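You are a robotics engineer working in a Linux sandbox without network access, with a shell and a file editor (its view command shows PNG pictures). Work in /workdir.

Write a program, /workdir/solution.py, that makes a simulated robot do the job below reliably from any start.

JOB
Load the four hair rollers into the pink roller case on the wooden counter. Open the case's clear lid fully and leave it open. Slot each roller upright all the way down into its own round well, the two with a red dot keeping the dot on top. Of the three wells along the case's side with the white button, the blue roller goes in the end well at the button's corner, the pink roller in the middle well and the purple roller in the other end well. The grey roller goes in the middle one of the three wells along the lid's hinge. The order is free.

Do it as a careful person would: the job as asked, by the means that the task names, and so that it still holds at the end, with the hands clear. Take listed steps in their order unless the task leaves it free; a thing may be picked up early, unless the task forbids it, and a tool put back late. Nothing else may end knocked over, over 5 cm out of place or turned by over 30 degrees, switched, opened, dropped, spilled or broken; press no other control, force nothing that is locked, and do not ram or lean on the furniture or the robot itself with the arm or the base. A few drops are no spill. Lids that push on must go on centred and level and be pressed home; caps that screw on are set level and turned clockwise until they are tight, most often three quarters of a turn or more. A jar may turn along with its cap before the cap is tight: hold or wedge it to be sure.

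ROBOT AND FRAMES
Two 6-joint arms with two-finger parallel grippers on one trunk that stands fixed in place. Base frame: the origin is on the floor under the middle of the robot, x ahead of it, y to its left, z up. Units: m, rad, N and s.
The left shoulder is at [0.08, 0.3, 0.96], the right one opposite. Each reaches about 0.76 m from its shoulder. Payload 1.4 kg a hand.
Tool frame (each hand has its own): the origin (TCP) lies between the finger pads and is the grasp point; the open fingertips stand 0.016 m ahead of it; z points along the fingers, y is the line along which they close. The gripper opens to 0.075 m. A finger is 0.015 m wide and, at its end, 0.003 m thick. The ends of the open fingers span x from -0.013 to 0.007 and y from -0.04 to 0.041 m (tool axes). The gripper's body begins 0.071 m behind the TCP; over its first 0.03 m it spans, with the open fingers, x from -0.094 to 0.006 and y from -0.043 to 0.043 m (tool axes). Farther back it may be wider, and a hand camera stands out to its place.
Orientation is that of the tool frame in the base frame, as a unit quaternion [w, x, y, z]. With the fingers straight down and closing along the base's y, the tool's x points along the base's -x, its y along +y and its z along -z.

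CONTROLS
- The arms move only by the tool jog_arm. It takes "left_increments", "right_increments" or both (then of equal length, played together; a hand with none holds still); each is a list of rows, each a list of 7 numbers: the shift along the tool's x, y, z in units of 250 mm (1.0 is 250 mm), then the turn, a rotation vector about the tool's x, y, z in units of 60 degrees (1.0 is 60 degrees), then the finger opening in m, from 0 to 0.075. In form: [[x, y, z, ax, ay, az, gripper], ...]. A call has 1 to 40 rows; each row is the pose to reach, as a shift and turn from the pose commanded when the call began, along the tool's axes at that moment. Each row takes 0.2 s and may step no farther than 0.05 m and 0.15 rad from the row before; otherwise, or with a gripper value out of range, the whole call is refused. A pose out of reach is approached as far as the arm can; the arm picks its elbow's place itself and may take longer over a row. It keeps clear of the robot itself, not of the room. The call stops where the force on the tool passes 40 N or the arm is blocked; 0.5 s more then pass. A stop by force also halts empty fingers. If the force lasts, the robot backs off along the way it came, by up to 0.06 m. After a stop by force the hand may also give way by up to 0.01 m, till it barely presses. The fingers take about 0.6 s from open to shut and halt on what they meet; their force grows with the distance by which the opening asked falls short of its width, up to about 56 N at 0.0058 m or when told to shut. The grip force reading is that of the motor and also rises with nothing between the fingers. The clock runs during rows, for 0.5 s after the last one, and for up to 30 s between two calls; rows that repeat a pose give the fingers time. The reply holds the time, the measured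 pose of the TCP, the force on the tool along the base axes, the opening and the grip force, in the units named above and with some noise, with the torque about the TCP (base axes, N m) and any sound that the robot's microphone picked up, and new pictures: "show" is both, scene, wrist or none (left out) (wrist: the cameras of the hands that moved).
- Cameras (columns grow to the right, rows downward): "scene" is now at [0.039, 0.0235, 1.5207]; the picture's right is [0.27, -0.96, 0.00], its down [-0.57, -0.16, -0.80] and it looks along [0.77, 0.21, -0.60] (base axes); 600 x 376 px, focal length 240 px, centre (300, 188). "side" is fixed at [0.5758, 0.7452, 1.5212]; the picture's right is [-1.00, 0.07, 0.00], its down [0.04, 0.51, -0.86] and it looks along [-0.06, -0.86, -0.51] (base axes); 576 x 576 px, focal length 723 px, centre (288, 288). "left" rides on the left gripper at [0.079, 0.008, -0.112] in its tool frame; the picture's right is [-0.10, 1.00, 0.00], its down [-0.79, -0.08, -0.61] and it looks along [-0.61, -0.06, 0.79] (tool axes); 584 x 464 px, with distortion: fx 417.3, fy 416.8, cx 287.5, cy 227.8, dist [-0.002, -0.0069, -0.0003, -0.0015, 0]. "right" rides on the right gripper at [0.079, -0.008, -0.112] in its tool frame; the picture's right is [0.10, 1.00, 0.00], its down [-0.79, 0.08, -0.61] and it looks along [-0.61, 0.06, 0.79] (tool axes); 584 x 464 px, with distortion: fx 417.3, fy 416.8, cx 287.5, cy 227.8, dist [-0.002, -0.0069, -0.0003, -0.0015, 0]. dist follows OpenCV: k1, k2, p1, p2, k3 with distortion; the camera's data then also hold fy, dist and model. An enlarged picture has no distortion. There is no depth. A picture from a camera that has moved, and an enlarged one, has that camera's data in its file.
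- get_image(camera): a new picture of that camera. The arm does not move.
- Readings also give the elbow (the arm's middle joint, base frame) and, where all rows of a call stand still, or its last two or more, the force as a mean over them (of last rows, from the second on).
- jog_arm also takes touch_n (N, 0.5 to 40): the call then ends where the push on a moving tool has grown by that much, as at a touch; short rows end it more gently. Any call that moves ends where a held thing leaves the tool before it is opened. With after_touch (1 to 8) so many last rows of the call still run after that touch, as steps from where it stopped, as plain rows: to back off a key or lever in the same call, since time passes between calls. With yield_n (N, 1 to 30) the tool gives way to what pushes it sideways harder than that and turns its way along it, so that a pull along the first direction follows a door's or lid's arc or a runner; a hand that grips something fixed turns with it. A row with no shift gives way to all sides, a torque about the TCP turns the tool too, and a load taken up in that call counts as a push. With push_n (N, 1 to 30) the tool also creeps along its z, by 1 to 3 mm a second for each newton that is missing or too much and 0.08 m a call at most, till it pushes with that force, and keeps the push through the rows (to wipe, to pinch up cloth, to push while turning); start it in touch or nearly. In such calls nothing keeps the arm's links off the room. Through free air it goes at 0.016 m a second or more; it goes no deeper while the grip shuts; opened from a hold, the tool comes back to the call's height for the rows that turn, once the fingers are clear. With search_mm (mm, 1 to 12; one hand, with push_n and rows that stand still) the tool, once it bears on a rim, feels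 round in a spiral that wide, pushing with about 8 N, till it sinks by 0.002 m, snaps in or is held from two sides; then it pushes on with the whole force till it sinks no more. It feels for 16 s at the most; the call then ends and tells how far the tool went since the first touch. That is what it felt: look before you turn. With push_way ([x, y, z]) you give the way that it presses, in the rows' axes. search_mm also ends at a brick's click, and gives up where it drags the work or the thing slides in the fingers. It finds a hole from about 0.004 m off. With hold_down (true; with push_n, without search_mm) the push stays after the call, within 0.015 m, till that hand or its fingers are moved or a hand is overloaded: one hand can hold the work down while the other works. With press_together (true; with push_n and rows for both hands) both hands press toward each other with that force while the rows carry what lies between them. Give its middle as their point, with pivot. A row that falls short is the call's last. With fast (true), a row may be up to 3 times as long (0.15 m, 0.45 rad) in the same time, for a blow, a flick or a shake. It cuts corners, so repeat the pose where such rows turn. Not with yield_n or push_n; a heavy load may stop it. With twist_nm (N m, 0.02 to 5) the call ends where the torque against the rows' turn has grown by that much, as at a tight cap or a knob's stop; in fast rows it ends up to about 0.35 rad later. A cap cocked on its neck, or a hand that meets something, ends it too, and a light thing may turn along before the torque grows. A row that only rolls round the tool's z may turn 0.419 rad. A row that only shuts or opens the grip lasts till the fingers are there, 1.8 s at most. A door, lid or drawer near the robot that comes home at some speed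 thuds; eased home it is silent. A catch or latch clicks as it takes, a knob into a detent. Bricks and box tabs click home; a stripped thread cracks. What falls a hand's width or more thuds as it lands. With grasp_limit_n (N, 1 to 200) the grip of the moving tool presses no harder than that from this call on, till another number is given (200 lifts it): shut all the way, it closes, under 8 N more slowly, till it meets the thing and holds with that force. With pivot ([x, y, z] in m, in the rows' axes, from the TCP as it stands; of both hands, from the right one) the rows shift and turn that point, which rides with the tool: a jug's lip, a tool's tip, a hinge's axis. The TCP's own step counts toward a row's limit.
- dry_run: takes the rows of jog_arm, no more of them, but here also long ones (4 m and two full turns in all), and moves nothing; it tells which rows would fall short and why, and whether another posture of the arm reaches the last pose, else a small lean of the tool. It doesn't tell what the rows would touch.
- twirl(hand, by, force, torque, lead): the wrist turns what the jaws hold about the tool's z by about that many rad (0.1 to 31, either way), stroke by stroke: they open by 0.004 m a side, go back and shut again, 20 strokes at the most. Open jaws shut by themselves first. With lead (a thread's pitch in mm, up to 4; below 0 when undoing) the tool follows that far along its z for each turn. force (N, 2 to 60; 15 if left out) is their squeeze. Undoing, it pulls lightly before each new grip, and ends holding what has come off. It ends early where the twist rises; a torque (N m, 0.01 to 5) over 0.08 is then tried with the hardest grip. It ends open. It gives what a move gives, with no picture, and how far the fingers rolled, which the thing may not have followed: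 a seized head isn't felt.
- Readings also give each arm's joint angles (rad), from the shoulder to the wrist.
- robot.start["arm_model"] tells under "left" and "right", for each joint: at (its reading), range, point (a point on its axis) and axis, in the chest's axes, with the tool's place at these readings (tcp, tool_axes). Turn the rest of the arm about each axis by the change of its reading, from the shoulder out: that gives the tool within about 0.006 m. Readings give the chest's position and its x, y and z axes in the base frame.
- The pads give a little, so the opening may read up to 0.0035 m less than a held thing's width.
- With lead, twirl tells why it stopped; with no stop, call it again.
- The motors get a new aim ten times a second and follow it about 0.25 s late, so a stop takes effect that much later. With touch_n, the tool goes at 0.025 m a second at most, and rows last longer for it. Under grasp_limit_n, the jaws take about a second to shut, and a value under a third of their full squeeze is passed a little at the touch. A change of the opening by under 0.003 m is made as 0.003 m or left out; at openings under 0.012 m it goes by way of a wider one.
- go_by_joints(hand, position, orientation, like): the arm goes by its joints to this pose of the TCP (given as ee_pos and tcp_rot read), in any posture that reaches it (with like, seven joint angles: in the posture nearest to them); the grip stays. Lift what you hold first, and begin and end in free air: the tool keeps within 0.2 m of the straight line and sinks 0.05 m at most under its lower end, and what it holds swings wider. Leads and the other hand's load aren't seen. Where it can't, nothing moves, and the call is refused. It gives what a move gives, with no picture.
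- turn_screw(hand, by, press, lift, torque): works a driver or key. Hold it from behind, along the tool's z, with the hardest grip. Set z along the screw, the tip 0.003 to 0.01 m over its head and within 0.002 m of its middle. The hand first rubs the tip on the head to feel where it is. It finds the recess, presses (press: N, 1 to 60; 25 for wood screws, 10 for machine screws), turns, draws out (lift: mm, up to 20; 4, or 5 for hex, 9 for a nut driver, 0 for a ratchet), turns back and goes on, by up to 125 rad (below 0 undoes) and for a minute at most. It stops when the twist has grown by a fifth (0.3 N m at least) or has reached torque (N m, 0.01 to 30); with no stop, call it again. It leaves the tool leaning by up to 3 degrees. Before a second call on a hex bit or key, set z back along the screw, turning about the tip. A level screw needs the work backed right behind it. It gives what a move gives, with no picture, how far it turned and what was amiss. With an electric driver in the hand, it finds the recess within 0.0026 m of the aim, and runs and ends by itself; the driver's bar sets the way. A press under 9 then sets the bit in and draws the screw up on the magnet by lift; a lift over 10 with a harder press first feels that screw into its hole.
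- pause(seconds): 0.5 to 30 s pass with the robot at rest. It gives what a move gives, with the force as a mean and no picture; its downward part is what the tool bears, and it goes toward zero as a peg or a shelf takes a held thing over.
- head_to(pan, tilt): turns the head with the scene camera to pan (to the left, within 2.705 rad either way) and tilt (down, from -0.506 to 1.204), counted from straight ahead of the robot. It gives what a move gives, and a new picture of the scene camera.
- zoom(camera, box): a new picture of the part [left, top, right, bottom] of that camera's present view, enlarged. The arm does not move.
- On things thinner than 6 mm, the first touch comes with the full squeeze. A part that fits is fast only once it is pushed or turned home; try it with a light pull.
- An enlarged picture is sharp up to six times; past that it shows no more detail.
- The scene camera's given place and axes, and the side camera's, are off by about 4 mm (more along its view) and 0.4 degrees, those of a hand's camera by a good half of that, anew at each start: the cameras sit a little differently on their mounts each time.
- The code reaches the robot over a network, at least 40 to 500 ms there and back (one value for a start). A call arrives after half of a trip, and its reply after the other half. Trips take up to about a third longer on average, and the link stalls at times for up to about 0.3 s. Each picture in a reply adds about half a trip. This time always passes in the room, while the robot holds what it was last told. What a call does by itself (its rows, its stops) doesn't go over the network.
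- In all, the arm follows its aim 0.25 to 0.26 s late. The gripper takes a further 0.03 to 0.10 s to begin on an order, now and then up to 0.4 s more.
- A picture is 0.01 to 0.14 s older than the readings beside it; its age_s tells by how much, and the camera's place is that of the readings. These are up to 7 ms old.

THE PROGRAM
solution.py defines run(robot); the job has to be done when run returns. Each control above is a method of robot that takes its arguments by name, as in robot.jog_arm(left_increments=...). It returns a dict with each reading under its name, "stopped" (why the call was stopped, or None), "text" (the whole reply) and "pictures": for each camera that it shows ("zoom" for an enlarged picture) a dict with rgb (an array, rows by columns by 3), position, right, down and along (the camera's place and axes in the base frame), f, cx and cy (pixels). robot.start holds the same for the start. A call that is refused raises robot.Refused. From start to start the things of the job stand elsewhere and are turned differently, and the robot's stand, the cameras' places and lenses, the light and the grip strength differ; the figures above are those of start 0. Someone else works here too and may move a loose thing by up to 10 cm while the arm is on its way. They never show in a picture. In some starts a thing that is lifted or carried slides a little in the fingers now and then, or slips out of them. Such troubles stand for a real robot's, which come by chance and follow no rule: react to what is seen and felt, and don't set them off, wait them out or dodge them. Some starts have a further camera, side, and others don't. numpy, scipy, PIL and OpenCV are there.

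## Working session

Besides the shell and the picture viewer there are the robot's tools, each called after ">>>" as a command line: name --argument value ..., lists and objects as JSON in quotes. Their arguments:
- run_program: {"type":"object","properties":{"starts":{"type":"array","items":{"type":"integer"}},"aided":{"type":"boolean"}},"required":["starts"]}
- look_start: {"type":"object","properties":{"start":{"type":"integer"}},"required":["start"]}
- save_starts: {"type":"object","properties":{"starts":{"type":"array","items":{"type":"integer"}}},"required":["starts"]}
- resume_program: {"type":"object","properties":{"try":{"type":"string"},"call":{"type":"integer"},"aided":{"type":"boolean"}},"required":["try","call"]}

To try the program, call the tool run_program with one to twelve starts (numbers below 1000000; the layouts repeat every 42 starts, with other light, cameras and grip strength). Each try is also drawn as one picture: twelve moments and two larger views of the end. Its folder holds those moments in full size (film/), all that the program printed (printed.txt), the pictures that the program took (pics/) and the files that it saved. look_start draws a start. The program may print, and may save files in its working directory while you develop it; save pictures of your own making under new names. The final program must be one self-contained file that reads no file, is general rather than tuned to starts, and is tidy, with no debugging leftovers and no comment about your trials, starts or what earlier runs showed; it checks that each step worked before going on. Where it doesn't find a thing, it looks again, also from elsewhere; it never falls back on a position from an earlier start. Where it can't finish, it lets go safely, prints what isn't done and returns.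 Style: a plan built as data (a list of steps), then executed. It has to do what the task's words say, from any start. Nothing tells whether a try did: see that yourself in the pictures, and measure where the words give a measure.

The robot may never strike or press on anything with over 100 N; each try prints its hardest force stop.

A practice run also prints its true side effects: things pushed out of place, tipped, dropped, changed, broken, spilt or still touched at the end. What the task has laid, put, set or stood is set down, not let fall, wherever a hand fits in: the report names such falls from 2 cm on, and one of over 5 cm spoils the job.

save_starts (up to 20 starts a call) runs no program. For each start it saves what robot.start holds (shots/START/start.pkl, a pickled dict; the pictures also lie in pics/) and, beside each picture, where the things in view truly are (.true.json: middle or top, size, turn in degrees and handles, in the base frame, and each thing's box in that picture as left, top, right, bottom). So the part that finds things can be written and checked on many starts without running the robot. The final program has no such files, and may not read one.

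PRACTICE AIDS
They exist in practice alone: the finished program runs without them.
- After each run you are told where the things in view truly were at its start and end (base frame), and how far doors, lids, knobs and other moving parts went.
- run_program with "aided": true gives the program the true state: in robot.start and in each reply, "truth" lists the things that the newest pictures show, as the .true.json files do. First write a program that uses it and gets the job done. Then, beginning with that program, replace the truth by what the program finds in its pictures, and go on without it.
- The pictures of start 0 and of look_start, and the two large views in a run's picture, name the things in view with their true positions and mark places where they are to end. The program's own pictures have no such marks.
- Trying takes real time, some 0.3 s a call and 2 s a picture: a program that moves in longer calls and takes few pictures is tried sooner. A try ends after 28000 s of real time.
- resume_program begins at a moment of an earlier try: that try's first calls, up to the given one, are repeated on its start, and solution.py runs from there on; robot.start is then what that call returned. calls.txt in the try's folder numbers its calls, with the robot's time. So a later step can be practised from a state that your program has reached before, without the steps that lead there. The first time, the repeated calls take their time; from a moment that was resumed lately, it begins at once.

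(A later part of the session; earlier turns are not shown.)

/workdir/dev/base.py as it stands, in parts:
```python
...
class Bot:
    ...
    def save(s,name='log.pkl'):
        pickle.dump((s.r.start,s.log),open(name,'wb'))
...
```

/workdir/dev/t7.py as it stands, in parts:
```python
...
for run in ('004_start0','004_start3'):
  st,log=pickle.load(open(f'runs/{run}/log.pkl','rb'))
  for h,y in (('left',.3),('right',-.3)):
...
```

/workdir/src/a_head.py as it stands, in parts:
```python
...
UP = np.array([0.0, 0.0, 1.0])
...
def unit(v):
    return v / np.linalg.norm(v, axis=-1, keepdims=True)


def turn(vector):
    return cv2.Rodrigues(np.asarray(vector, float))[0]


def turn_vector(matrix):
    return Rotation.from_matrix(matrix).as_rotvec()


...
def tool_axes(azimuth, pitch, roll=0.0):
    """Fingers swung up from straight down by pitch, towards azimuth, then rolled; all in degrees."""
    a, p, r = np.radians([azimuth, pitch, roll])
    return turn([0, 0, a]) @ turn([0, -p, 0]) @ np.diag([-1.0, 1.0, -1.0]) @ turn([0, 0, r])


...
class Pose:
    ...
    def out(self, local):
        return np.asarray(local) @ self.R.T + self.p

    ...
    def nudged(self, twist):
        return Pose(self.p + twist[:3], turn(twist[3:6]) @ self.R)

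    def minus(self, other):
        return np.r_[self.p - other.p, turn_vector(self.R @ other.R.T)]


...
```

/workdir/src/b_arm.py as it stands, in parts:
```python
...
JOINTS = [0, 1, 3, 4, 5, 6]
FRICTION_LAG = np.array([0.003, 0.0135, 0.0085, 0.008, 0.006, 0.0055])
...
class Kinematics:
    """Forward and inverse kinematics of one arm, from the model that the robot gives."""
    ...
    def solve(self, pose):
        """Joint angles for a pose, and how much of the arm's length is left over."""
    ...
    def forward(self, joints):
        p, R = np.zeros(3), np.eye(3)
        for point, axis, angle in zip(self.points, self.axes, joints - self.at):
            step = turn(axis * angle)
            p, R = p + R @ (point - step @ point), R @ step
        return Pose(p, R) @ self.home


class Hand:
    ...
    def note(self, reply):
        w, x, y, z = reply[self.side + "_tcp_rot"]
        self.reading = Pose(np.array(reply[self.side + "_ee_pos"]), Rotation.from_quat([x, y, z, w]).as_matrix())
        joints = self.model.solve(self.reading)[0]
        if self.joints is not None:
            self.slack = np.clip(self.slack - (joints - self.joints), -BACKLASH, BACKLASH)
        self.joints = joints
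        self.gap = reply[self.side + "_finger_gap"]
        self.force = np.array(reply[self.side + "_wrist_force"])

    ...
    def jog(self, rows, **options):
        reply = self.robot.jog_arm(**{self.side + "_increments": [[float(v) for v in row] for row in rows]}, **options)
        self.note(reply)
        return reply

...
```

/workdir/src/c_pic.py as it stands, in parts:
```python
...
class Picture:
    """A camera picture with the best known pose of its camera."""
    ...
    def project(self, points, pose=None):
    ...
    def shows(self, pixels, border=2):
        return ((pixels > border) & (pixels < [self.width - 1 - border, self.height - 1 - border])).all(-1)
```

View /workdir/view/m2.png

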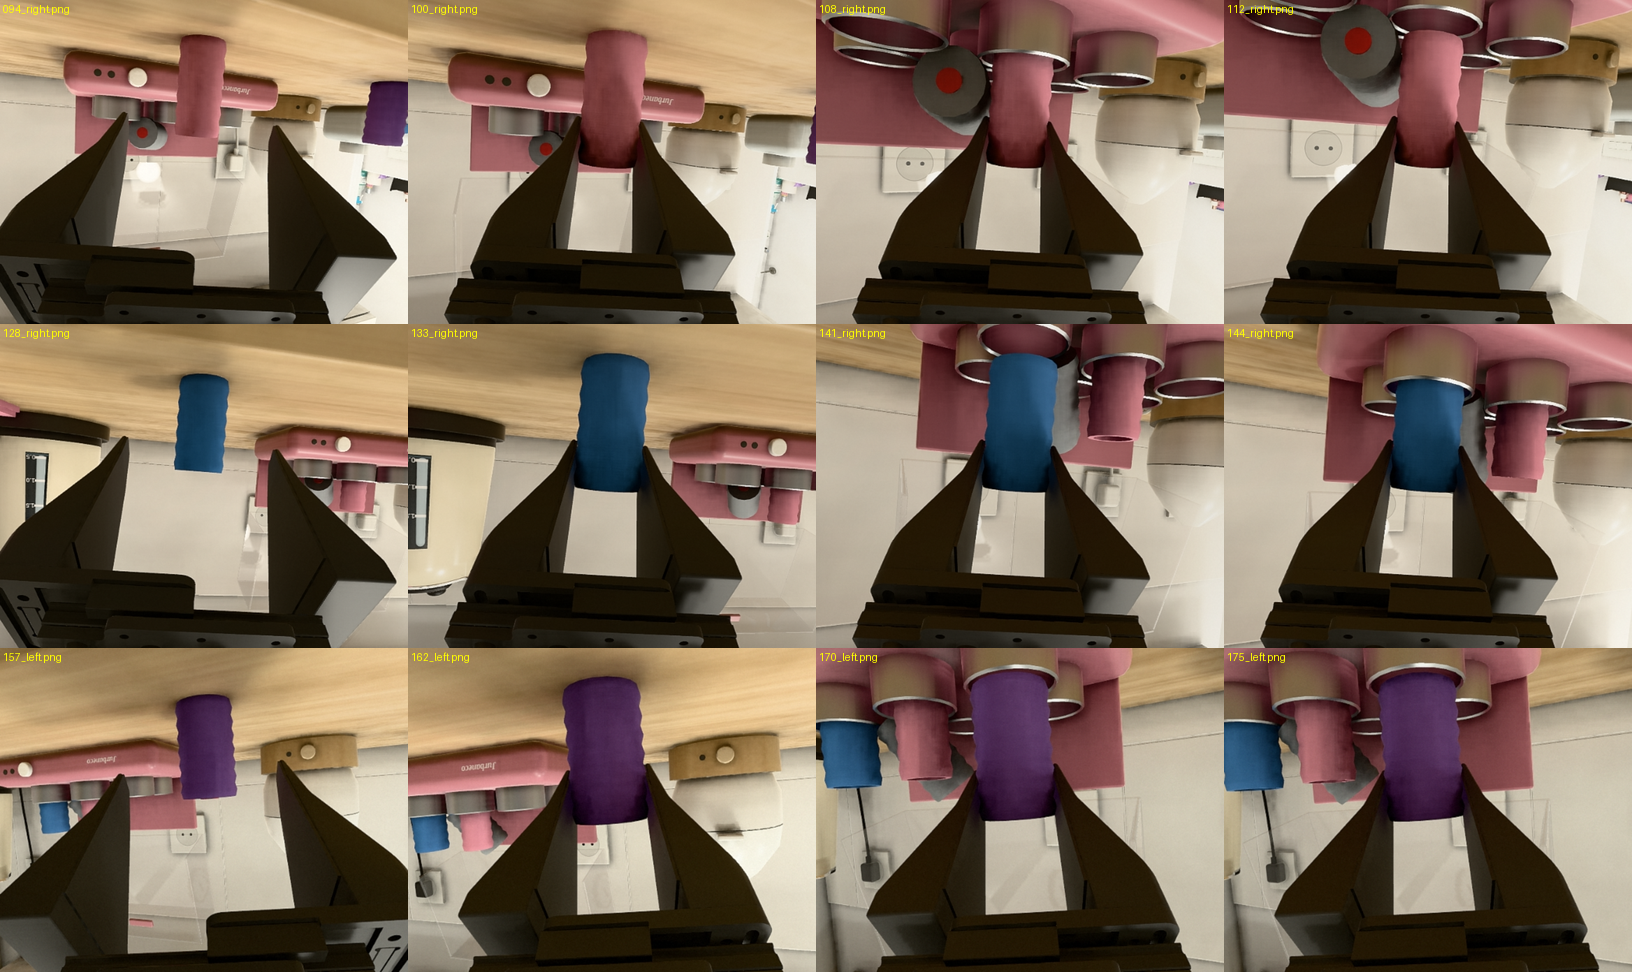

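```bash
cd /workdir; cat > dev/lib.py <<'E'
import sys,pickle,json,glob,os
exec(open('/workdir/src/a_head.py').read()); exec(open('/workdir/src/b_arm.py').read()); exec(open('/workdir/src/c_pic.py').read())
np.set_printoptions(precision=4,suppress=True,linewidth=200)
from PIL import Image
def loadpic(path):
    d=json.load(open(path.replace('.png','.json'))); d['rgb']=np.array(Image.open(path).convert('RGB')); return d
def reading(o,side):
    w,x,y,z=o[side+'_tcp_rot']; return Pose(np.array(o[side+'_ee_pos']),Rotation.from_quat([x,y,z,w]).as_matrix())
def track(run):
    start,log,notes=pickle.load(open(run+'/log.pkl','rb'))[:3]; out={}
    for side in('left','right'):
        K=Kinematics(start,side); cmd=reading(start,side); rec=[]
        for i,(n,k,o) in enumerate(log):
            if n=='jog_arm' and side+'_increments' in k:
                path=[K.solve(cmd)[0]]
                for r in k[side+'_increments']:
                    c=cmd@Pose(np.array(r[:3])*.25,turn(np.array(r[3:6])*np.radians(60))); path.append(K.solve(c)[0])
                cmd=c; m=reading(o,side)
                rec.append(dict(i=i+1,path=np.array(path),q=K.solve(m)[0],cmd=cmd,meas=m,stopped=o['stopped'],oor='out of reach' in o['text'],spare=K.solve(cmd)[1],F=np.array(o[side+'_wrist_force'])))
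        out[side]=(K,rec)
    return start,out
E
cat > dev/t8.py <<'E'
exec(open('dev/lib.py').read())
start,o=track(sys.argv[1]); side=sys.argv[2]
K,rec=o[side]; print(reading(start,side).p, start[side+'_tcp_rot'])
qp=K.solve(reading(start,side))[0]
for r in rec[:int(sys.argv[3])]:
    p=r['path']; 
    print(r['i'],'lag',np.round((p[-1]-r['q'])*1000).astype(int),'dq',np.round((r['q']-qp)*1000).astype(int),'dc',np.round((p[-1]-p[0])*1000).astype(int),'z',round(r['meas'].p[2],3),'sp',round(r['spare']*1000),r['stopped'] or '',r['oor'] or ''); qp=r['q']
E
python dev/t8.py runs/007_start0 right 80 | sed 's/  */ /g'
```

```text
[ 0.3978 -0.301 0.8843] [0.002, -0.001, 1.0, 0.003]
12 lag [ 1 -9 -2 -4 0 3] dq [ 9 -210 -80 33 13 12] dc [ 10 -220 -81 29 14 14] z 0.973 sp 107 
13 lag [ -3 15 -16 -6 -7 -12] dq [ 353 169 -342 -224 -29 -27] dc [ 349 193 -356 -227 -36 -42] z 1.028 sp 57 
15 lag [ 3 20 -31 24 7 15] dq [ 373 261 -251 47 566 654] dc [ 378 266 -266 78 579 681] z 0.997 sp 30 
17 lag [ -5 6 -3 -6 -8 -11] dq [ -224 -64 177 -393 -491 -1010] dc [ -232 -78 204 -423 -505 -1036] z 1.005 sp 50 
19 lag [-1 10 0 1 -3 4] dq [ -13 -63 327 -385 193 2104] dc [ -9 -59 330 -377 198 2120] z 1.005 sp 93 
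20 lag [ -3 8 -2 -27 -8 -5] dq [ -26 126 -11 -101 -25 -15] dc [ -28 124 -14 -130 -30 -25] z 0.954 sp 91 
22 lag [ -4 11 -12 -11 2 -4] dq [ -21 79 -119 26 -27 -12] dc [ -21 81 -129 42 -16 -11] z 0.953 sp 73 
23 lag [ -4 -34 -11 -51 13 -1] dq [ 9 -111 15 54 25 -20] dc [ 9 -157 16 14 35 -18] z 1.004 sp 75 
25 lag [ -7 3 -14 -33 -2 -3] dq [ -15 -1 -181 22 1 -23] dc [ -17 36 -184 40 -14 -25] z 1.084 sp 53 
27 lag [ -7 5 -4 -20 5 -3] dq [ -27 138 -302 91 -32 -23] dc [ -28 140 -292 104 -25 -22] z 1.118 sp 24 
29 lag [ 3 -10 5 -8 1 8] dq [ 44 -440 674 -259 46 12] dc [ 54 -455 682 -247 42 22] z 1.128 sp 105 
30 lag [ 3 11 12 -15 -6 -8] dq [ 63 41 359 -584 78 -1608] dc [ 63 62 366 -591 71 -1623] z 1.026 sp 169 
32 lag [-2 6 0 4 -4 -7] dq [ -76 219 -341 118 -73 -7] dc [ -82 214 -353 137 -72 -6] z 1.027 sp 107 
33 lag [ -5 11 -14 -6 -7 -5] dq [ -39 146 -322 82 -36 -30] dc [ -41 151 -336 72 -39 -28] z 1.068 sp 60 
35 lag [ -3 9 -11 -1 -1 -4] dq [ -19 109 -184 25 -22 -8] dc [ -18 107 -182 30 -17 -7] z 1.078 sp 40 
37 lag [ -4 4 -1 -15 3 -5] dq [ -3 39 -73 28 7 0] dc [ -4 34 -62 14 10 -2] z 1.08 sp 34 
39 lag [ -2 3 -4 -32 0 -4] dq [ -7 38 -66 16 -17 -4] dc [ -5 36 -70 -2 -20 -3] z 1.082 sp 28 
41 lag [ -5 14 -31 -21 4 -6] dq [ -2 34 -52 2 6 1] dc [ -4 45 -79 13 10 -1] z 1.083 sp 22 
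43 lag [ -6 9 -20 -18 -12 -2] dq [ -5 65 -116 38 -4 -7] dc [ -6 60 -105 41 -20 -3] z 1.085 sp 15 
45 lag [ -3 -26 14 -2 -3 -8] dq [ 44 -538 977 -459 45 -1] dc [ 46 -573 1010 -443 54 -7] z 1.079 sp 137 
46 lag [ 1 7 -9 9 -1 -2] dq [-420 -324 -125 1794 -228 13] dc [-416 -291 -148 1804 -226 19] z 0.99 sp 112 
49 lag [ -4 16 -7 -23 -3 -15] dq [ 819 -7 470 -1338 289 112] dc [ 814 2 472 -1369 288 98] z 0.998 sp 198 
50 lag [-3 10 -3 1 -9 -8] dq [ -18 225 107 -336 -15 -13] dc [ -17 218 111 -312 -21 -6] z 0.913 sp 221 
52 lag [ 0 9 -12 15 0 -7] dq [ -35 168 -231 56 -38 -11] dc [ -31 167 -241 70 -29 -11] z 0.906 sp 173 
53 lag [ 5 5 -7 10 5 1] dq [ 6 1 -5 15 11 7] dc [10 -2 0 9 15 15] z 0.904 sp 173 
55 lag [ 4 5 -5 4 1 1] dq [ 1 0 -2 6 4 0] dc [0 0 0 0 0 0] z 0.903 sp 173 
57 lag [ -1 -15 -15 6 -3 2] dq [ -7 -180 -131 310 -16 -1] dc [ -12 -200 -141 312 -20 0] z 0.992 sp 146 
59 lag [-1 -4 10 -8 -6 -4] dq [-333 600 -999 392 -196 -77] dc [-333 611 -974 379 -200 -83] z 0.992 sp 21 
60 lag [ -3 15 -24 10 -7 -6] dq [ -19 277 -468 201 -19 -4] dc [ -21 295 -502 219 -20 -7] z 0.972 sp 0 
62 lag [ -2 -46 69 -56 1 4] dq [ -1 -13 61 -39 6 4] dc [ 0 -75 154 -105 14 15] z 0.962 sp 3 
65 lag [ -1 -28 45 -47 -3 3] dq [ -2 -14 4 -22 -11 1] dc [ -1 4 -21 -13 -14 0] z 0.975 sp 3 
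67 lag [ 3 -14 5 3 6 -4] dq [ 7 -36 143 -130 7 -4] dc [ 10 -22 104 -80 15 -11] z 0.962 sp 6 
69 lag [-4 21 -4 63 -4 -5] dq [ -3 -9 61 -93 13 -2] dc [-10 26 52 -32 3 -2] z 0.96 sp 8 
71 lag [-1 44 15 98 -2 8] dq [ -4 -5 5 13 -19 0] dc [ -2 17 24 48 -17 13] z 0.958 sp 9 
73 lag [ 0 27 -5 25 2 9] dq [-1 17 20 73 -4 0] dc [0 0 0 0 0 0] z 0.922 sp 9 
74 lag [ 0 -17 4 -8 -4 -1] dq [ -1 -285 364 -200 1 3] dc [ -1 -330 373 -233 -5 -7] z 0.993 sp 36 
75 lag [ -1 -10 -1 -5 -1 -3] dq [ 0 -407 572 -205 -4 0] dc [ -1 -400 567 -201 -1 -2] z 1.031 sp 108 
76 lag [ 3 7 0 -4 4 -1] dq [-411 -354 33 1300 -2 -15] dc [-407 -338 35 1301 3 -13] z 0.996 sp 114 
78 lag [ -5 3 14 -18 2 -12] dq [ 584 37 306 -1011 202 122] dc [ 577 33 319 -1026 199 110] z 0.991 sp 170 
79 lag [ -4 7 10 -10 -4 -6] dq [ -17 162 136 -307 -13 -4] dc [ -16 167 132 -299 -19 2] z 0.913 sp 196 
81 lag [ -1 11 -17 20 1 -6] dq [ -27 174 -218 34 -25 -16] dc [ -24 178 -245 64 -20 -16] z 0.904 sp 149 
82 lag [ 4 10 -19 22 6 4] dq [ 5 0 -5 19 10 5] dc [10 0 -7 21 15 15] z 0.903 sp 148 
84 lag [ 3 10 -11 8 1 2] dq [ 1 0 -8 14 5 2] dc [0 0 0 0 0 0] z 0.904 sp 148 
86 lag [ -2 -23 2 3 -3 1] dq [ -8 -119 -202 315 -18 -1] dc [ -13 -153 -189 309 -21 -2] z 0.994 sp 116 
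88 lag [ -4 20 -20 9 -11 -9] dq [ -72 439 -715 268 -131 -86] dc [ -74 483 -738 274 -139 -96] z 0.996 sp 25 
89 lag [ -3 -5 28 -13 -7 -7] dq [ -24 249 -404 152 -24 -13] dc [ -23 223 -356 130 -20 -11] z 0.981 sp 5 
91 lag [ 3 -16 -6 3 4 3] dq [ 5 -34 159 -93 3 5] dc [ 10 -44 125 -77 14 15] z 0.952 sp 10 
94 lag [ 2 6 -6 7 6 4] dq [ 0 1 -53 34 -2 -1] dc [ -1 22 -53 39 1 0] z 0.968 sp 8 
96 lag [ 1 -21 42 -34 -1 0] dq [ 2 -4 56 -50 10 8] dc [ 1 -31 104 -92 3 4] z 0.956 sp 13 
98 lag [-4 -8 5 0 -8 -9] dq [ -5 -33 139 -127 -11 -9] dc [-10 -19 102 -92 -17 -18] z 0.94 sp 19 
100 lag [-5 22 1 9 0 -1] dq [ 1 9 -14 9 4 2] dc [ 0 39 -18 19 12 10] z 0.938 sp 18 
102 lag [-7 27 -7 22 9 -2] dq [ 2 -5 7 -12 -8 1] dc [0 0 0 0 0 0] z 0.941 sp 18 
103 lag [ -2 -20 12 5 2 -7] dq [ -7 -147 121 56 1 -1] dc [ -2 -195 140 39 -6 -6] z 0.974 sp 29 
104 lag [ 1 -24 21 -11 0 -8] dq [ -7 -371 540 -152 -1 -4] dc [ -4 -375 550 -167 -3 -5] z 0.991 sp 93 
105 lag [ -3 -15 2 -1 -1 -5] dq [-423 -333 134 873 28 0] dc [-427 -324 115 883 27 3] z 0.993 sp 111 
107 lag [ 2 -8 10 -13 2 4] dq [ 178 -258 540 -892 64 54] dc [ 183 -251 548 -904 68 63] z 0.992 sp 213 
108 lag [ -4 10 11 -19 -5 0] dq [ -7 177 176 -348 -10 3] dc [ -13 195 176 -353 -17 -2] z 0.909 sp 251 
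110 lag [ -5 10 -13 2 -5 -9] dq [ -11 192 -187 -15 -11 -13] dc [ -12 192 -210 6 -11 -21] z 0.9 sp 206 
112 lag [-4 6 -4 0 -4 -6] dq [-1 4 -8 2 -1 -2] dc [0 0 0 0 0 0] z 0.901 sp 206 
114 lag [ -5 -13 -5 2 -2 6] dq [ 1 -150 -210 358 -1 4] dc [ 0 -169 -211 360 1 17] z 0.993 sp 164 
116 lag [ 9 26 -43 30 -1 -6] dq [ 208 643 -935 286 -40 -31] dc [ 223 682 -973 314 -40 -42] z 0.992 sp 28 
117 lag [ -1 28 -46 28 -5 -4] dq [ -14 230 -380 153 -13 -14] dc [ -24 232 -383 150 -16 -11] z 0.981 sp 5 
119 lag [ -1 -15 3 -6 -3 4] dq [ 0 -3 46 -40 -4 7] dc [ 0 -47 95 -74 -2 14] z 0.971 sp 9 
122 lag [ -2 -21 5 -10 -4 6] dq [ 0 -25 130 -96 1 0] dc [ -2 -31 132 -100 -1 2] z 0.949 sp 17 
124 lag [ -3 -15 2 -8 -5 3] dq [ 0 -15 73 -69 0 4] dc [ -1 -10 69 -67 -1 2] z 0.94 sp 22 
126 lag [ -4 15 13 -11 -1 -6] dq [ 0 2 9 -18 -5 -8] dc [ -1 32 20 -21 -1 -17] z 0.938 sp 23 
128 lag [-4 17 8 -7 0 -6] dq [ 0 -1 5 -4 0 0] dc [0 0 0 0 0 0] z 0.937 sp 23 
129 lag [ -2 -27 21 -5 -2 -7] dq [ 3 -128 59 86 1 0] dc [ 4 -172 72 88 -1 -2] z 0.979 sp 29 
130 lag [ 4 -20 16 -9 4 -2] dq [ 2 -381 543 -151 2 2] dc [ 8 -374 537 -156 8 7] z 0.997 sp 92 
131 lag [-5 -7 0 10 3 -8] dq [-350 -295 159 734 11 0] dc [-360 -282 143 754 10 -6] z 0.991 sp 114 
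```

```bash
cd /workdir; cat > dev/t9.py <<'E'
exec(open('dev/lib.py').read())
for run in ['runs/007_start0','runs/004_start0','runs/004_start3','runs/003_start0']:
  start,log,notes=pickle.load(open(run+'/log.pkl','rb'))[:3] if len(pickle.load(open(run+'/log.pkl','rb')))>2 else (*pickle.load(open(run+'/log.pkl','rb')),None)
  for side in ('left','right'):
    K=Kinematics(start,side); r0=reading(start,side)
    rel=Pose(np.zeros(3),np.eye(3)); seq=[]
    for i,(n,k,o) in enumerate(log):
        if n=='jog_arm' and side+'_increments' in k:
            if o['stopped'] or 'out of reach' in o['text']: break
            rows=[rel@Pose(np.array(r[:3])*.25,turn(np.array(r[3:6])*np.radians(60))) for r in k[side+'_increments']]
            rel=rows[-1]; seq.append((rows,reading(o,side),np.array(o[side+'_joint angles'])[JOINTS]))
    if len(seq)<8: continue
    def res(x,show=False):
        c0=r0.nudged(x[:6]); band=x[6:12]; sag=x[12:15]; q=K.solve(c0)[0].copy(); out=[]
        for rows,m,qj in seq:
            for r in rows:
                c=K.solve(c0@r)[0]; c[1:4]+=sag; q=np.clip(q,c-band,c+band)
            e=K.forward(q).minus(m); out.append(e*np.r_[1,1,.3,.15,.15,.15]*1000)
        out=np.array(out)
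        return out if show else np.r_[out.ravel(),x[12:15]*100]
    x=least_squares(res,np.r_[np.zeros(6),FRICTION_LAG,0,0,0],loss='soft_l1',x_scale=0.005,max_nfev=15).x
    c0=r0.nudged(x[:6]); o=res(x,True)/np.r_[1,1,.3,.15,.15,.15]
    print(run,side,len(seq),'read',r0.p,'cmd0',c0.p,turn_vector(c0.R@tool_axes(0,0).T),'band',(x[6:12]*1000).round(1),'sag',(x[12:]*1000).round(1),'mad',np.median(abs(o),0).round(1))
    print('   joint diff',np.abs(np.array([K.solve(m)[0]-qj for _,m,qj in seq])).max(0))
E
python dev/t9.py
```

```text
runs/007_start0 left 22 read [0.3995 0.3    0.8854] cmd0 [0.4011 0.2993 0.8819] [-0.0068 -0.0061 -0.0003] band [ 2.7 15.7  9.1  7.3  3.3  3.6] sag [-11.    5.3   6.2] mad [0.5 0.5 0.9 3.3 4.5 1.8]
   joint diff [0.0013 0.0037 0.0074 0.0072 0.0024 0.002 ]
runs/007_start0 right 70 read [ 0.3978 -0.301   0.8843] cmd0 [ 0.3978 -0.3007  0.8828] [ 0.0054 -0.0016  0.0018] band [ 2.9 13.4 11.7  9.2  4.2  5.2] sag [-1.4  1.   2.3] mad [0.8 0.7 2.7 3.3 4.7 2.3]
   joint diff [0.0021 0.0084 0.0161 0.0087 0.0034 0.0023]Traceback (most recent call last):
  File "/workdir/dev/t9.py", line 7, in <module>
    for i,(n,k,o) in enumerate(log):
          ^^^^^^^
ValueError: too many values to unpack (expected 3)
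```

```bash
cd /workdir; cat > dev/t9.py <<'E'
exec(open('dev/lib.py').read())
D=[]
for run in ['runs/007_start0','runs/004_start0','runs/004_start3','runs/006_start0']:
  L=pickle.load(open(run+'/log.pkl','rb')); start,log=L[:2]
  if len(log[0])!=3: print(run,len(log[0]),[type(a) for a in log[0]])
  for side in ('left','right'):
    K=Kinematics(start,side); r0=reading(start,side)
    c=r0; seq=[]; ops=0.075
    for i,e in enumerate(log):
        n,k,o=e[:3]
        if n=='jog_arm' and side+'_increments' in k:
            if o['stopped'] or 'out of reach' in o['text']: break
            rows=[c@Pose(np.array(r[:3])*.25,turn(np.array(r[3:6])*np.radians(60))) for r in k[side+'_increments']]
            c=rows[-1]; seq.append((np.array([K.solve(r)[0] for r in rows]),reading(o,side),i+1))
    if len(seq)>=8: D.append((run,side,K,r0,seq))
contact={('runs/007_start0','right'):[23,25,27,33,35,37,39,41,43,67,69,71,73,100,102,126,128],('runs/007_start0','left'):[150,152,154,156,158],('runs/006_start0','right'):range(23,99)}
def sim(band,slow,fade,verbose=False):
    out=[]
    for run,side,K,r0,seq in D:
        q=K.solve(r0)[0]; S=np.zeros(6); F=np.zeros(6); last=r0
        for Q,m,i in seq:
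            for c in Q: q=np.clip(q,c-band,c+band)
            P=K.forward(q); trav=np.linalg.norm(P.p-last.p); last=P
            F=F*np.exp(-trav/fade)
            e=m.minus(P)-S-F
            if i in contact.get((run,side),[]): continue
            rad=unit((m.p-K.foot)*[1,1,0]); tan=np.cross(UP,rad)
            row=np.r_[e[:3]@rad,e[:3]@tan,e[2],e[3:]@tan,e[3:]@rad,e[5]]*1000
            out.append(np.r_[row,trav])
            if verbose and run.endswith('007_start0'): print(side,i,row.round(1),round(trav*1000))
            S=S+slow*(e+F); F=m.minus(P)-S
    return np.array(out)
for slow,fade in((0.0,1e-9),(0.3,1e-9),(0.15,1e-9),(1,1),(0.2,0.05),(0.2,0.15)):
    o=sim(FRICTION_LAG,slow,fade); s=o[:,6]<0.03
    print(slow,fade,'small',s.sum(),np.sqrt((o[s,:6]**2).mean(0)).round(1),'large',(~s).sum(),np.sqrt((o[~s,:6]**2).mean(0)).round(1))
x=least_squares(lambda b:(sim(b,0.2,0.1)[:,:6]*[1,1,.4,.2,.2,.2]).ravel(),FRICTION_LAG,x_scale=.005,diff_step=.05,max_nfev=8).x; print(x*1000)
o=sim(x,0.2,0.1,True); s=o[:,6]<0.03;print('small',s.sum(),np.sqrt((o[s,:6]**2).mean(0)).round(1),'large',(~s).sum(),np.sqrt((o[~s,:6]**2).mean(0)).round(1))
E
python dev/t9.py | sed 's/  */ /g' | awk 'NR<=9 || NR%1==0' | head -90
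```

```text
runs/004_start0 4 [<class 'str'>, <class 'dict'>, <class 'dict'>, <class 'dict'>]
runs/004_start3 4 [<class 'str'>, <class 'dict'>, <class 'dict'>, <class 'dict'>]
0.0 1e-09 small 133 [0.8 0.9 3.4 8.2 1.9 2.6] large 140 [1.3 1.3 2.4 6.2 3. 2.9]
0.3 1e-09 small 133 [0.7 0.9 2.7 6.3 1.3 2.4] large 140 [1.4 1.4 2.1 5.7 2.9 3.2]
0.15 1e-09 small 133 [0.8 0.9 2.8 6.6 1.5 2.4] large 140 [1.3 1.3 2.1 5.4 2.8 3.1]
1 1 small 133 [0.8 1. 2.7 6.3 1.4 2.9] large 140 [1.8 1.7 2.6 7.1 3.9 4.5]
0.2 0.05 small 133 [0.8 1. 2.7 6.4 1.3 2.8] large 140 [1.4 1.3 2.1 5.6 2.9 3.2]
0.2 0.15 small 133 [0.8 1. 2.7 6.3 1.3 2.9] large 140 [1.5 1.4 2.2 6. 3.1 3.5]
[ 2.6893 13.4144 8.0992 6.356 5.7307 5.6399]
left 4 [-1.7 -0.2 -0.9 2. 0.2 4.5] 87
left 5 [ 1.4 1.8 2.2 -4.1 0.7 0.7] 224
left 7 [-3.9 0.4 0. 1.8 -8.6 -0.3] 150
left 9 [ 2.3 -0.6 -1.9 -3.2 6.1 0.1] 98
left 11 [-1.3 -1.3 -1.4 -2.1 1.8 -9.2] 328
left 133 [ 0.4 0.6 -1.6 10.7 4.4 5.8] 141
left 134 [-0.7 -0.9 -1.1 1.1 -3.1 -4.1] 81
left 136 [ 0.6 0.6 1. -0.4 4.1 3.2] 51
left 138 [ 0.7 0.6 -0.2 2.8 1.9 8.3] 0
left 140 [-0.2 -0.5 -2.7 5.7 1.7 -5.1] 90
left 142 [ 0.3 -1. -2.2 -2.9 -2.8 0.4] 151
left 143 [ 0.9 -1. 0.8 2.1 -3.3 -3.6] 33
left 145 [-2.3 1.4 -5.6 15.6 3.5 2. ] 11
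left 148 [ 2.3 0.1 7.9 -18.3 1.9 1.5] 6
left 159 [ 0.4 0.8 0.7 -1.5 5.1 -1.2] 91
left 160 [-0.1 1. 0.1 0.4 2.9 0.8] 90
left 161 [-1. -0.7 2.8 -3.3 -1.5 -5.2] 277
right 12 [-1. -0.3 2.9 -0.2 -4.4 -3. ] 89
right 13 [-1.2 2.7 -3.2 6.5 4.3 0.4] 207
right 15 [-0.1 -1.5 -2.5 0.7 -5.3 7.3] 144
right 17 [ 1.6 1. -0.6 0. 4.9 -6.1] 95
right 19 [-1. -0.3 -2.1 1. -5.6 -2.7] 40
right 20 [-1.3 -0.7 -2.1 17.6 0.8 1.8] 54
right 22 [-1.7 2. -2.5 6.5 4.7 9.9] 24
right 29 [ 0.1 -1.7 3.3 -8.2 -2.9 -5.6] 96
right 30 [ 1.3 -0. 0.3 0.6 3.4 1. ] 105
right 32 [ 1.8 0.1 0.6 -5.7 0.9 1.6] 71
right 45 [ 2.1 2. -2.1 -3. 3.7 -2.9] 126
right 46 [ 0.5 -1.6 0.1 -0. 4.5 1.6] 318
right 49 [-2.3 2. 0.9 6.3 2.2 -4.7] 337
right 50 [-1.5 -1.6 -2.4 -1.6 -3.2 -0.3] 83
right 52 [ 1.5 -0.7 1.4 -6.5 1.8 4.5] 51
right 53 [ 0.5 -0.5 0.1 1.3 0.7 -6.7] 3
right 55 [-0.2 -0.1 -0.5 3.9 -1.7 -2.4] 0
right 57 [-1.3 0. -1.4 4.1 1. 3.6] 91
right 59 [ 1.5 -0.7 -3. 6.5 -3.5 0.4] 224
right 60 [-1.3 0.8 0. -0.4 1.6 0.1] 35
right 62 [-0.2 -0.9 -0.6 11.1 -0.7 -4.2] 10
right 65 [ 0.3 0.4 7.7 -13.7 4.1 5.9] 5
right 74 [-0.1 -1. -3. -0. -1.5 0.3] 87
right 75 [-1.1 1. 2.3 -6. 0.4 4.4] 90
right 76 [ 0.1 -1.6 2.8 -0.1 -1.1 -0.7] 323
right 78 [ 0.7 4.3 -2.6 7.4 1. 2. ] 255
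right 79 [ 0.2 -0.2 0.5 -4.5 0.8 2. ] 81
right 81 [ -0. -0.7 0.5 -10.5 0.9 2.6] 51
right 82 [-0.4 -0.8 -0.6 -0.1 -2. -5.8] 3
right 84 [ 0.2 0.1 0.9 5. -0.9 -3.6] 0
right 86 [ 2.7 0.5 1. -1.3 2.2 3.8] 90
right 88 [-2.1 0.2 1.9 -2. -1.9 -4.5] 105
right 89 [ 2.2 -0.2 0.4 -0.7 -0.1 1.9] 35
right 91 [-1.2 -0.1 -5.1 4.6 0.5 -1.3] 24
right 94 [ 0.9 0.1 4.8 -7.3 0.1 2.6] 11
right 96 [-0.3 0.6 5.3 1.9 0.4 -6.3] 18
right 98 [ 0.6 0.2 -0.3 -10.8 0.7 3.9] 15
right 103 [ 0. -0.5 -4.8 8.9 4.1 0.8] 54
right 104 [ 1.9 -1.8 0.9 -1.5 -0.1 -0.7] 83
right 105 [-0.2 -1.2 3. -4.2 -8.5 0.8] 295
right 107 [-1.4 0.6 0.7 -0.9 1.9 -0.5] 84
right 108 [-1.3 1.1 -3.6 12.8 3.7 1.9] 79
right 110 [-1.3 0.7 -2.3 2.1 0.4 1.8] 52
right 112 [ 2.1 -0.2 1.1 -2.6 -1.2 1.8] 0
right 114 [ 0.3 1.1 2.8 -6.3 0.1 5. ] 89
right 116 [-1.5 -4.4 -2.2 -5.5 0.4 -4.5] 202
right 117 [ 0.3 1.6 0.1 1.3 -3.9 2.7] 34
right 119 [ 0.4 0.4 -0.5 4.5 4.1 -0.1] 10
right 122 [-0.6 0.5 -3.7 8. -1.9 0.8] 19
right 124 [-0.3 0.7 1.8 -3. 1.3 -1. ] 11
right 129 [ 1.5 2.7 -0.9 3.2 1.3 6. ] 54
right 130 [ 1.4 -2.1 3.2 -7.4 0.9 -5.3] 84
right 131 [-0.9 0.3 2.6 -8.6 -2.2 -1.2] 255
small 133 [0.8 1. 2.7 6.3 1.3 2.9] large 140 [1.4 1.4 2.1 5.8 2.9 3.3]
```

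```bash
cd /workdir; python - <<'E'
import json,pickle
t=json.load(open('shots/5/pics/000_scene.true.json')) if __import__('os').path.exists('shots/5/pics/000_scene.true.json') else None
import glob; print(glob.glob('shots/5/*'),glob.glob('shots/5/pics/*'))
for a in (t if isinstance(t,list) else t.get('things',t)): print(a)
s=pickle.load(open('shots/5/start.pkl','rb')); print(s['arm_model']['right']['range']); print([k for k in s])
E
```

```text
['shots/5/start.pkl', 'shots/5/pics'] ['shots/5/pics/000_scene.png', 'shots/5/pics/000_left.json', 'shots/5/pics/000_left.png', 'shots/5/pics/000_side.true.json', 'shots/5/pics/000_scene.json', 'shots/5/pics/000_scene.true.json', 'shots/5/pics/000_right.true.json', 'shots/5/pics/000_right.png', 'shots/5/pics/000_left.true.json', 'shots/5/pics/000_side.json', 'shots/5/pics/000_right.json', 'shots/5/pics/000_side.png']
{'name': 'heated roller set lid', 'centre': [0.689, -0.01, 0.938], 'handles': [[0.633, -0.01, 0.923]], 'moves': 'turns', 'axis': [0.0, 1.0, 0.0], 'pivot': [0.772, -0.01, 0.96], 'now': -0.0, 'shut_open': [0.0, 105.0], 'box': [293, 132, 366, 179]}
{'name': 'heated roller', 'centre': [0.511, 0.069, 0.88], 'size': [0.036, 0.036, 0.06], 'yaw': 26.0, 'tilt': 0, 'foot_top_z': [0.85, 0.91], 'box': [291, 196, 304, 218]}
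{'name': 'back middle roller well', 'top': [0.736, -0.01, 0.885], 'size': [0.041, 0.041], 'yaw': -90.0}
{'name': 'heated roller', 'centre': [0.579, 0.143, 0.88], 'size': [0.036, 0.036, 0.06], 'yaw': -22.0, 'tilt': 0, 'foot_top_z': [0.85, 0.91], 'box': [270, 177, 283, 198]}
{'name': 'front left roller well', 'top': [0.684, 0.05, 0.885], 'size': [0.041, 0.041], 'yaw': -90.0}
{'name': 'hair curler', 'centre': [0.606, -0.075, 0.88], 'size': [0.03, 0.03, 0.06], 'yaw': -79.0, 'tilt': 0, 'foot_top_z': [0.85, 0.91], 'box': [341, 178, 353, 197]}
{'name': 'front middle roller well', 'top': [0.684, -0.01, 0.885], 'size': [0.041, 0.041], 'yaw': -90.0}
{'name': 'hair curler', 'centre': [0.505, -0.073, 0.88], 'size': [0.034, 0.034, 0.06], 'yaw': -127.0, 'tilt': 0, 'foot_top_z': [0.85, 0.91], 'box': [339, 203, 353, 224]}
{'name': 'front right roller well', 'top': [0.684, -0.07, 0.885], 'size': [0.041, 0.041], 'yaw': -90.0}
{'name': 'morning pill organiser Sunday lid', 'centre': [0.525, 0.347, 0.872], 'handles': [[0.503, 0.346, 0.872]], 'moves': 'turns', 'axis': [-0.03, 1.0, 0.0], 'pivot': [0.546, 0.441, 0.871], 'now': -0.0, 'shut_open': [0.0, 115.0]}
{'name': 'morning pill organiser Friday lid', 'centre': [0.523, 0.409, 0.872], 'handles': [[0.501, 0.408, 0.872]], 'moves': 'turns', 'axis': [-0.03, 1.0, 0.0], 'pivot': [0.546, 0.441, 0.871], 'now': -0.0, 'shut_open': [0.0, 115.0], 'box': [181, 189, 190, 201]}
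{'name': 'morning pill organiser Thursday lid', 'centre': [0.522, 0.44, 0.872], 'handles': [[0.5, 0.439, 0.872]], 'moves': 'turns', 'axis': [-0.03, 1.0, 0.0], 'pivot': [0.546, 0.441, 0.871], 'now': -0.0, 'shut_open': [0.0, 115.0], 'box': [171, 188, 186, 201]}
{'name': 'morning pill organiser', 'centre': [0.525, 0.44, 0.86], 'size': [0.217, 0.042, 0.02], 'yaw': -88.0, 'tilt': 0, 'foot_top_z': [0.85, 0.87], 'box': [145, 188, 186, 204]}
{'name': 'morning pill organiser Wednesday lid', 'centre': [0.521, 0.471, 0.872], 'handles': [[0.499, 0.47, 0.872]], 'moves': 'turns', 'axis': [-0.03, 1.0, 0.0], 'pivot': [0.546, 0.441, 0.871], 'now': -0.0, 'shut_open': [0.0, 115.0], 'box': [161, 188, 176, 200]}
{'name': 'morning pill organiser Tuesday lid', 'centre': [0.52, 0.502, 0.872], 'handles': [[0.498, 0.501, 0.872]], 'moves': 'turns', 'axis': [-0.03, 1.0, 0.0], 'pivot': [0.546, 0.441, 0.871], 'now': -0.0, 'shut_open': [0.0, 115.0], 'box': [151, 187, 166, 200]}
{'name': 'saline bottle', 'centre': [0.61, 0.44, 0.909], 'size': [0.054, 0.054, 0.118], 'yaw': -90.0, 'tilt': 0, 'foot_top_z': [0.85, 0.968]}
[[-2.58309, 3.01942], [-1.53589, 2.05949], [0.0, 0.0], [0.03491, 3.05433], [-1.53589, 1.53589], [0.03491, 3.10669], [-2.05949, 2.05949]]
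['stopped', 'text', 'time_s', 'left_ee_pos', 'left_tcp_rot', 'left_wrist_force', 'left_wrist_torque', 'left_finger_gap', 'left_grip_force', 'left_joint angles', 'left_elbow', 'right_ee_pos', 'right_tcp_rot', 'right_wrist_force', 'right_wrist_torque', 'right_finger_gap', 'right_grip_force', 'right_joint angles', 'right_elbow', 'chest position', 'chest axes', 'head pan, tilt', 'pictures', 'arm_model']
```

```bash
cd /workdir; cat > dev/t10.py <<'E'
exec(open('dev/lib.py').read())
def named(t):
    rs=[r for r in t if r['name'] in('heated roller','hair curler')]; o={}
    wells={r['name']:i for i,r in enumerate(t)}
    for i,r in enumerate(t):
        if r['name']=='hair curler': o['pink' if r['size'][0]<0.032 else 'blue']=r
    hv=[r for r in rs if r['name']=='heated roller']
    if len(hv)==2:
        hv.sort(key=lambda r:r['centre'][1]); o['grey'],o['purple']=hv
    return o
if __name__=='__main__':
  rows=[]
  for n in range(32):
    f=f'shots/{n}/pics/000_scene.png'
    if not os.path.exists(f): continue
    p=Picture(loadpic(f)); t=json.load(open(f.replace('.png','.true.json'))); o=named(t)
    y0=[r for r in t if 'roller set lid' in r['name']][0]['pivot'][1]
    def col(P):
        uv=p.project(np.array(P)); 
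        if not p.shows(uv).all(): return np.full(3,np.nan)
        return np.median([map_coordinates(p.rgb[...,c].astype(float),uv[:,::-1].T,order=1) for c in range(3)],1)
    row={}
    for k,r in o.items():
        c=np.array(r['centre']); row[k]=col([c+[-.012,dy,dz] for dy in(-.003,0,.003) for dz in(-.008,0,.008)])
    row['wood']=col([[x,y0+y,.85] for x in(.5,.55,.6,.65,.7,.8) for y in(-.2,-.15,.15,.2)])
    row['case']=col([[.652,y0+y,.885] for y in(-.08,.08,.04)])
    rows.append(row)
    print(n,' '.join(f"{k[:2]} {np.nan_to_num(row[k]).astype(int)}" for k in('wood','grey','pink','case','blue','purple') if k in row))
  for k in('wood','grey','pink','case','blue','purple'):
    L=np.array([np.log(r[k]+10) for r in rows if k in r]); W=np.array([np.log(r['wood']+10) for r in rows if k in r])
    for nm,A in(('raw',L),('rel',L-W)):
        c=np.c_[A[:,0]-A[:,1],A[:,2]-A[:,1],A[:,1]]; print(k,nm,np.nanmedian(c,0).round(2),np.nanpercentile(c,4,0).round(2),np.nanpercentile(c,96,0).round(2))
E
python dev/t10.py | sed 's/  */ /g' | tail -24
```

```text
Traceback (most recent call last):
  File "/workdir/dev/t10.py", line 16, in <module>
    p=Picture(loadpic(f)); t=json.load(open(f.replace('.png','.true.json'))); o=named(t)
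                                                                                ~~~~~^^^
  File "/workdir/dev/t10.py", line 3, in named
    rs=[r for r in t if r['name'] in('heated roller','hair curler')]; o={}
                        ~^^^^^^^^
TypeError: string indices must be integers, not 'str'
```

```bash
cd /workdir; sed -i "s/t=json.load(open(f.replace('.png','.true.json')));/t=json.load(open(f.replace('.png','.true.json'))); t=t if isinstance(t,list) else t['things'];/" dev/t10.py; python dev/t10.py | sed 's/  */ /g' | tail -24
```

```text
20 wo [146 119 83] gr [87 90 92] pi [177 110 124] ca [126 78 90] bl [ 27 74 117] pu [55 24 69]
21 wo [173 150 102] gr [103 107 101] pi [177 114 119] ca [173 120 123] bl [ 27 76 114] pu [78 44 94]
22 wo [114 101 71] gr [58 61 60] pi [112 77 81] ca [95 61 70] bl [43 51 63] pu [38 18 53]
23 wo [157 121 80] gr [86 79 70] pi [146 80 84] ca [159 96 96] bl [21 53 83] pu [92 51 99]
24 wo [148 122 85] gr [69 67 62] pi [139 85 91] ca [138 84 89] bl [18 50 79] pu [63 33 76]
25 wo [95 77 48] gr [53 52 47] pi [80 42 44] ca [75 41 42] bl [13 39 58] pu [50 26 56]
26 wo [152 119 67] gr [82 77 62] pi [150 81 77] ca [122 73 65] bl [28 70 95] pu [69 32 70]
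27 wo [142 121 92] gr [71 73 77] pi [126 75 89] ca [140 90 103] bl [19 57 95] pu [ 75 47 104]
28 wo [120 91 55] gr [83 76 68] pi [137 76 77] ca [108 61 59] bl [26 61 90] pu [52 18 52]
29 wo [139 107 76] gr [83 79 76] pi [131 70 75] ca [122 73 76] bl [21 61 92] pu [72 37 82]
30 wo [135 110 71] gr [76 74 65] pi [134 81 82] ca [109 67 67] bl [23 55 81] pu [71 45 80]
31 wo [138 113 75] gr [68 69 64] pi [134 76 83] ca [144 96 100] bl [18 60 91] pu [64 31 78]
wood raw [ 0.19 -0.36 4.87] [ 0.13 -0.46 4.64] [ 0.25 -0.3 5.07]
wood rel [0. 0. 0.] [0. 0. 0.] [0. 0. 0.]
grey raw [ 0.01 -0.06 4.48] [-0.04 -0.18 4.22] [0.08 0.02 4.79]
grey rel [-0.17 0.29 -0.34] [-0.21 0.25 -0.53] [-0.15 0.35 -0.18]
pink raw [0.5 0.05 4.54] [ 0.41 -0.03 4.12] [0.57 0.12 4.81]
pink rel [ 0.29 0.41 -0.33] [ 0.25 0.36 -0.58] [ 0.38 0.46 -0.11]
case raw [0.44 0.03 4.51] [ 0.34 -0.04 4.25] [0.51 0.12 4.8 ]
case rel [ 0.24 0.39 -0.35] [ 0.2 0.34 -0.51] [ 0.3 0.43 -0.16]
blue raw [-0.75 0.35 4.26] [-0.91 0.2 3.97] [-0.23 0.44 4.51]
blue rel [-0.96 0.72 -0.56] [-1.08 0.53 -0.77] [-0.37 0.78 -0.42]
purple raw [0.52 0.67 3.84] [0.4 0.52 3.39] [0.72 0.83 4.2 ]
purple rel [ 0.33 1.01 -0.98] [ 0.21 0.89 -1.35] [ 0.52 1.17 -0.76]
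```

```bash
cd /workdir; python - <<'E'
from PIL import Image
P='runs/007_start0/pics/'
ims=[Image.open(P+f).crop((210,25,390,265)).resize((450,600),Image.BICUBIC) for f in('068_right.png','103_right.png','135_right.png','164_left.png')]
W=Image.new('RGB',(1800,600))
for i,m in enumerate(ims): W.paste(m,(450*i,0))
W.save('view/m1.png')
E
```

```text
(no output)
```

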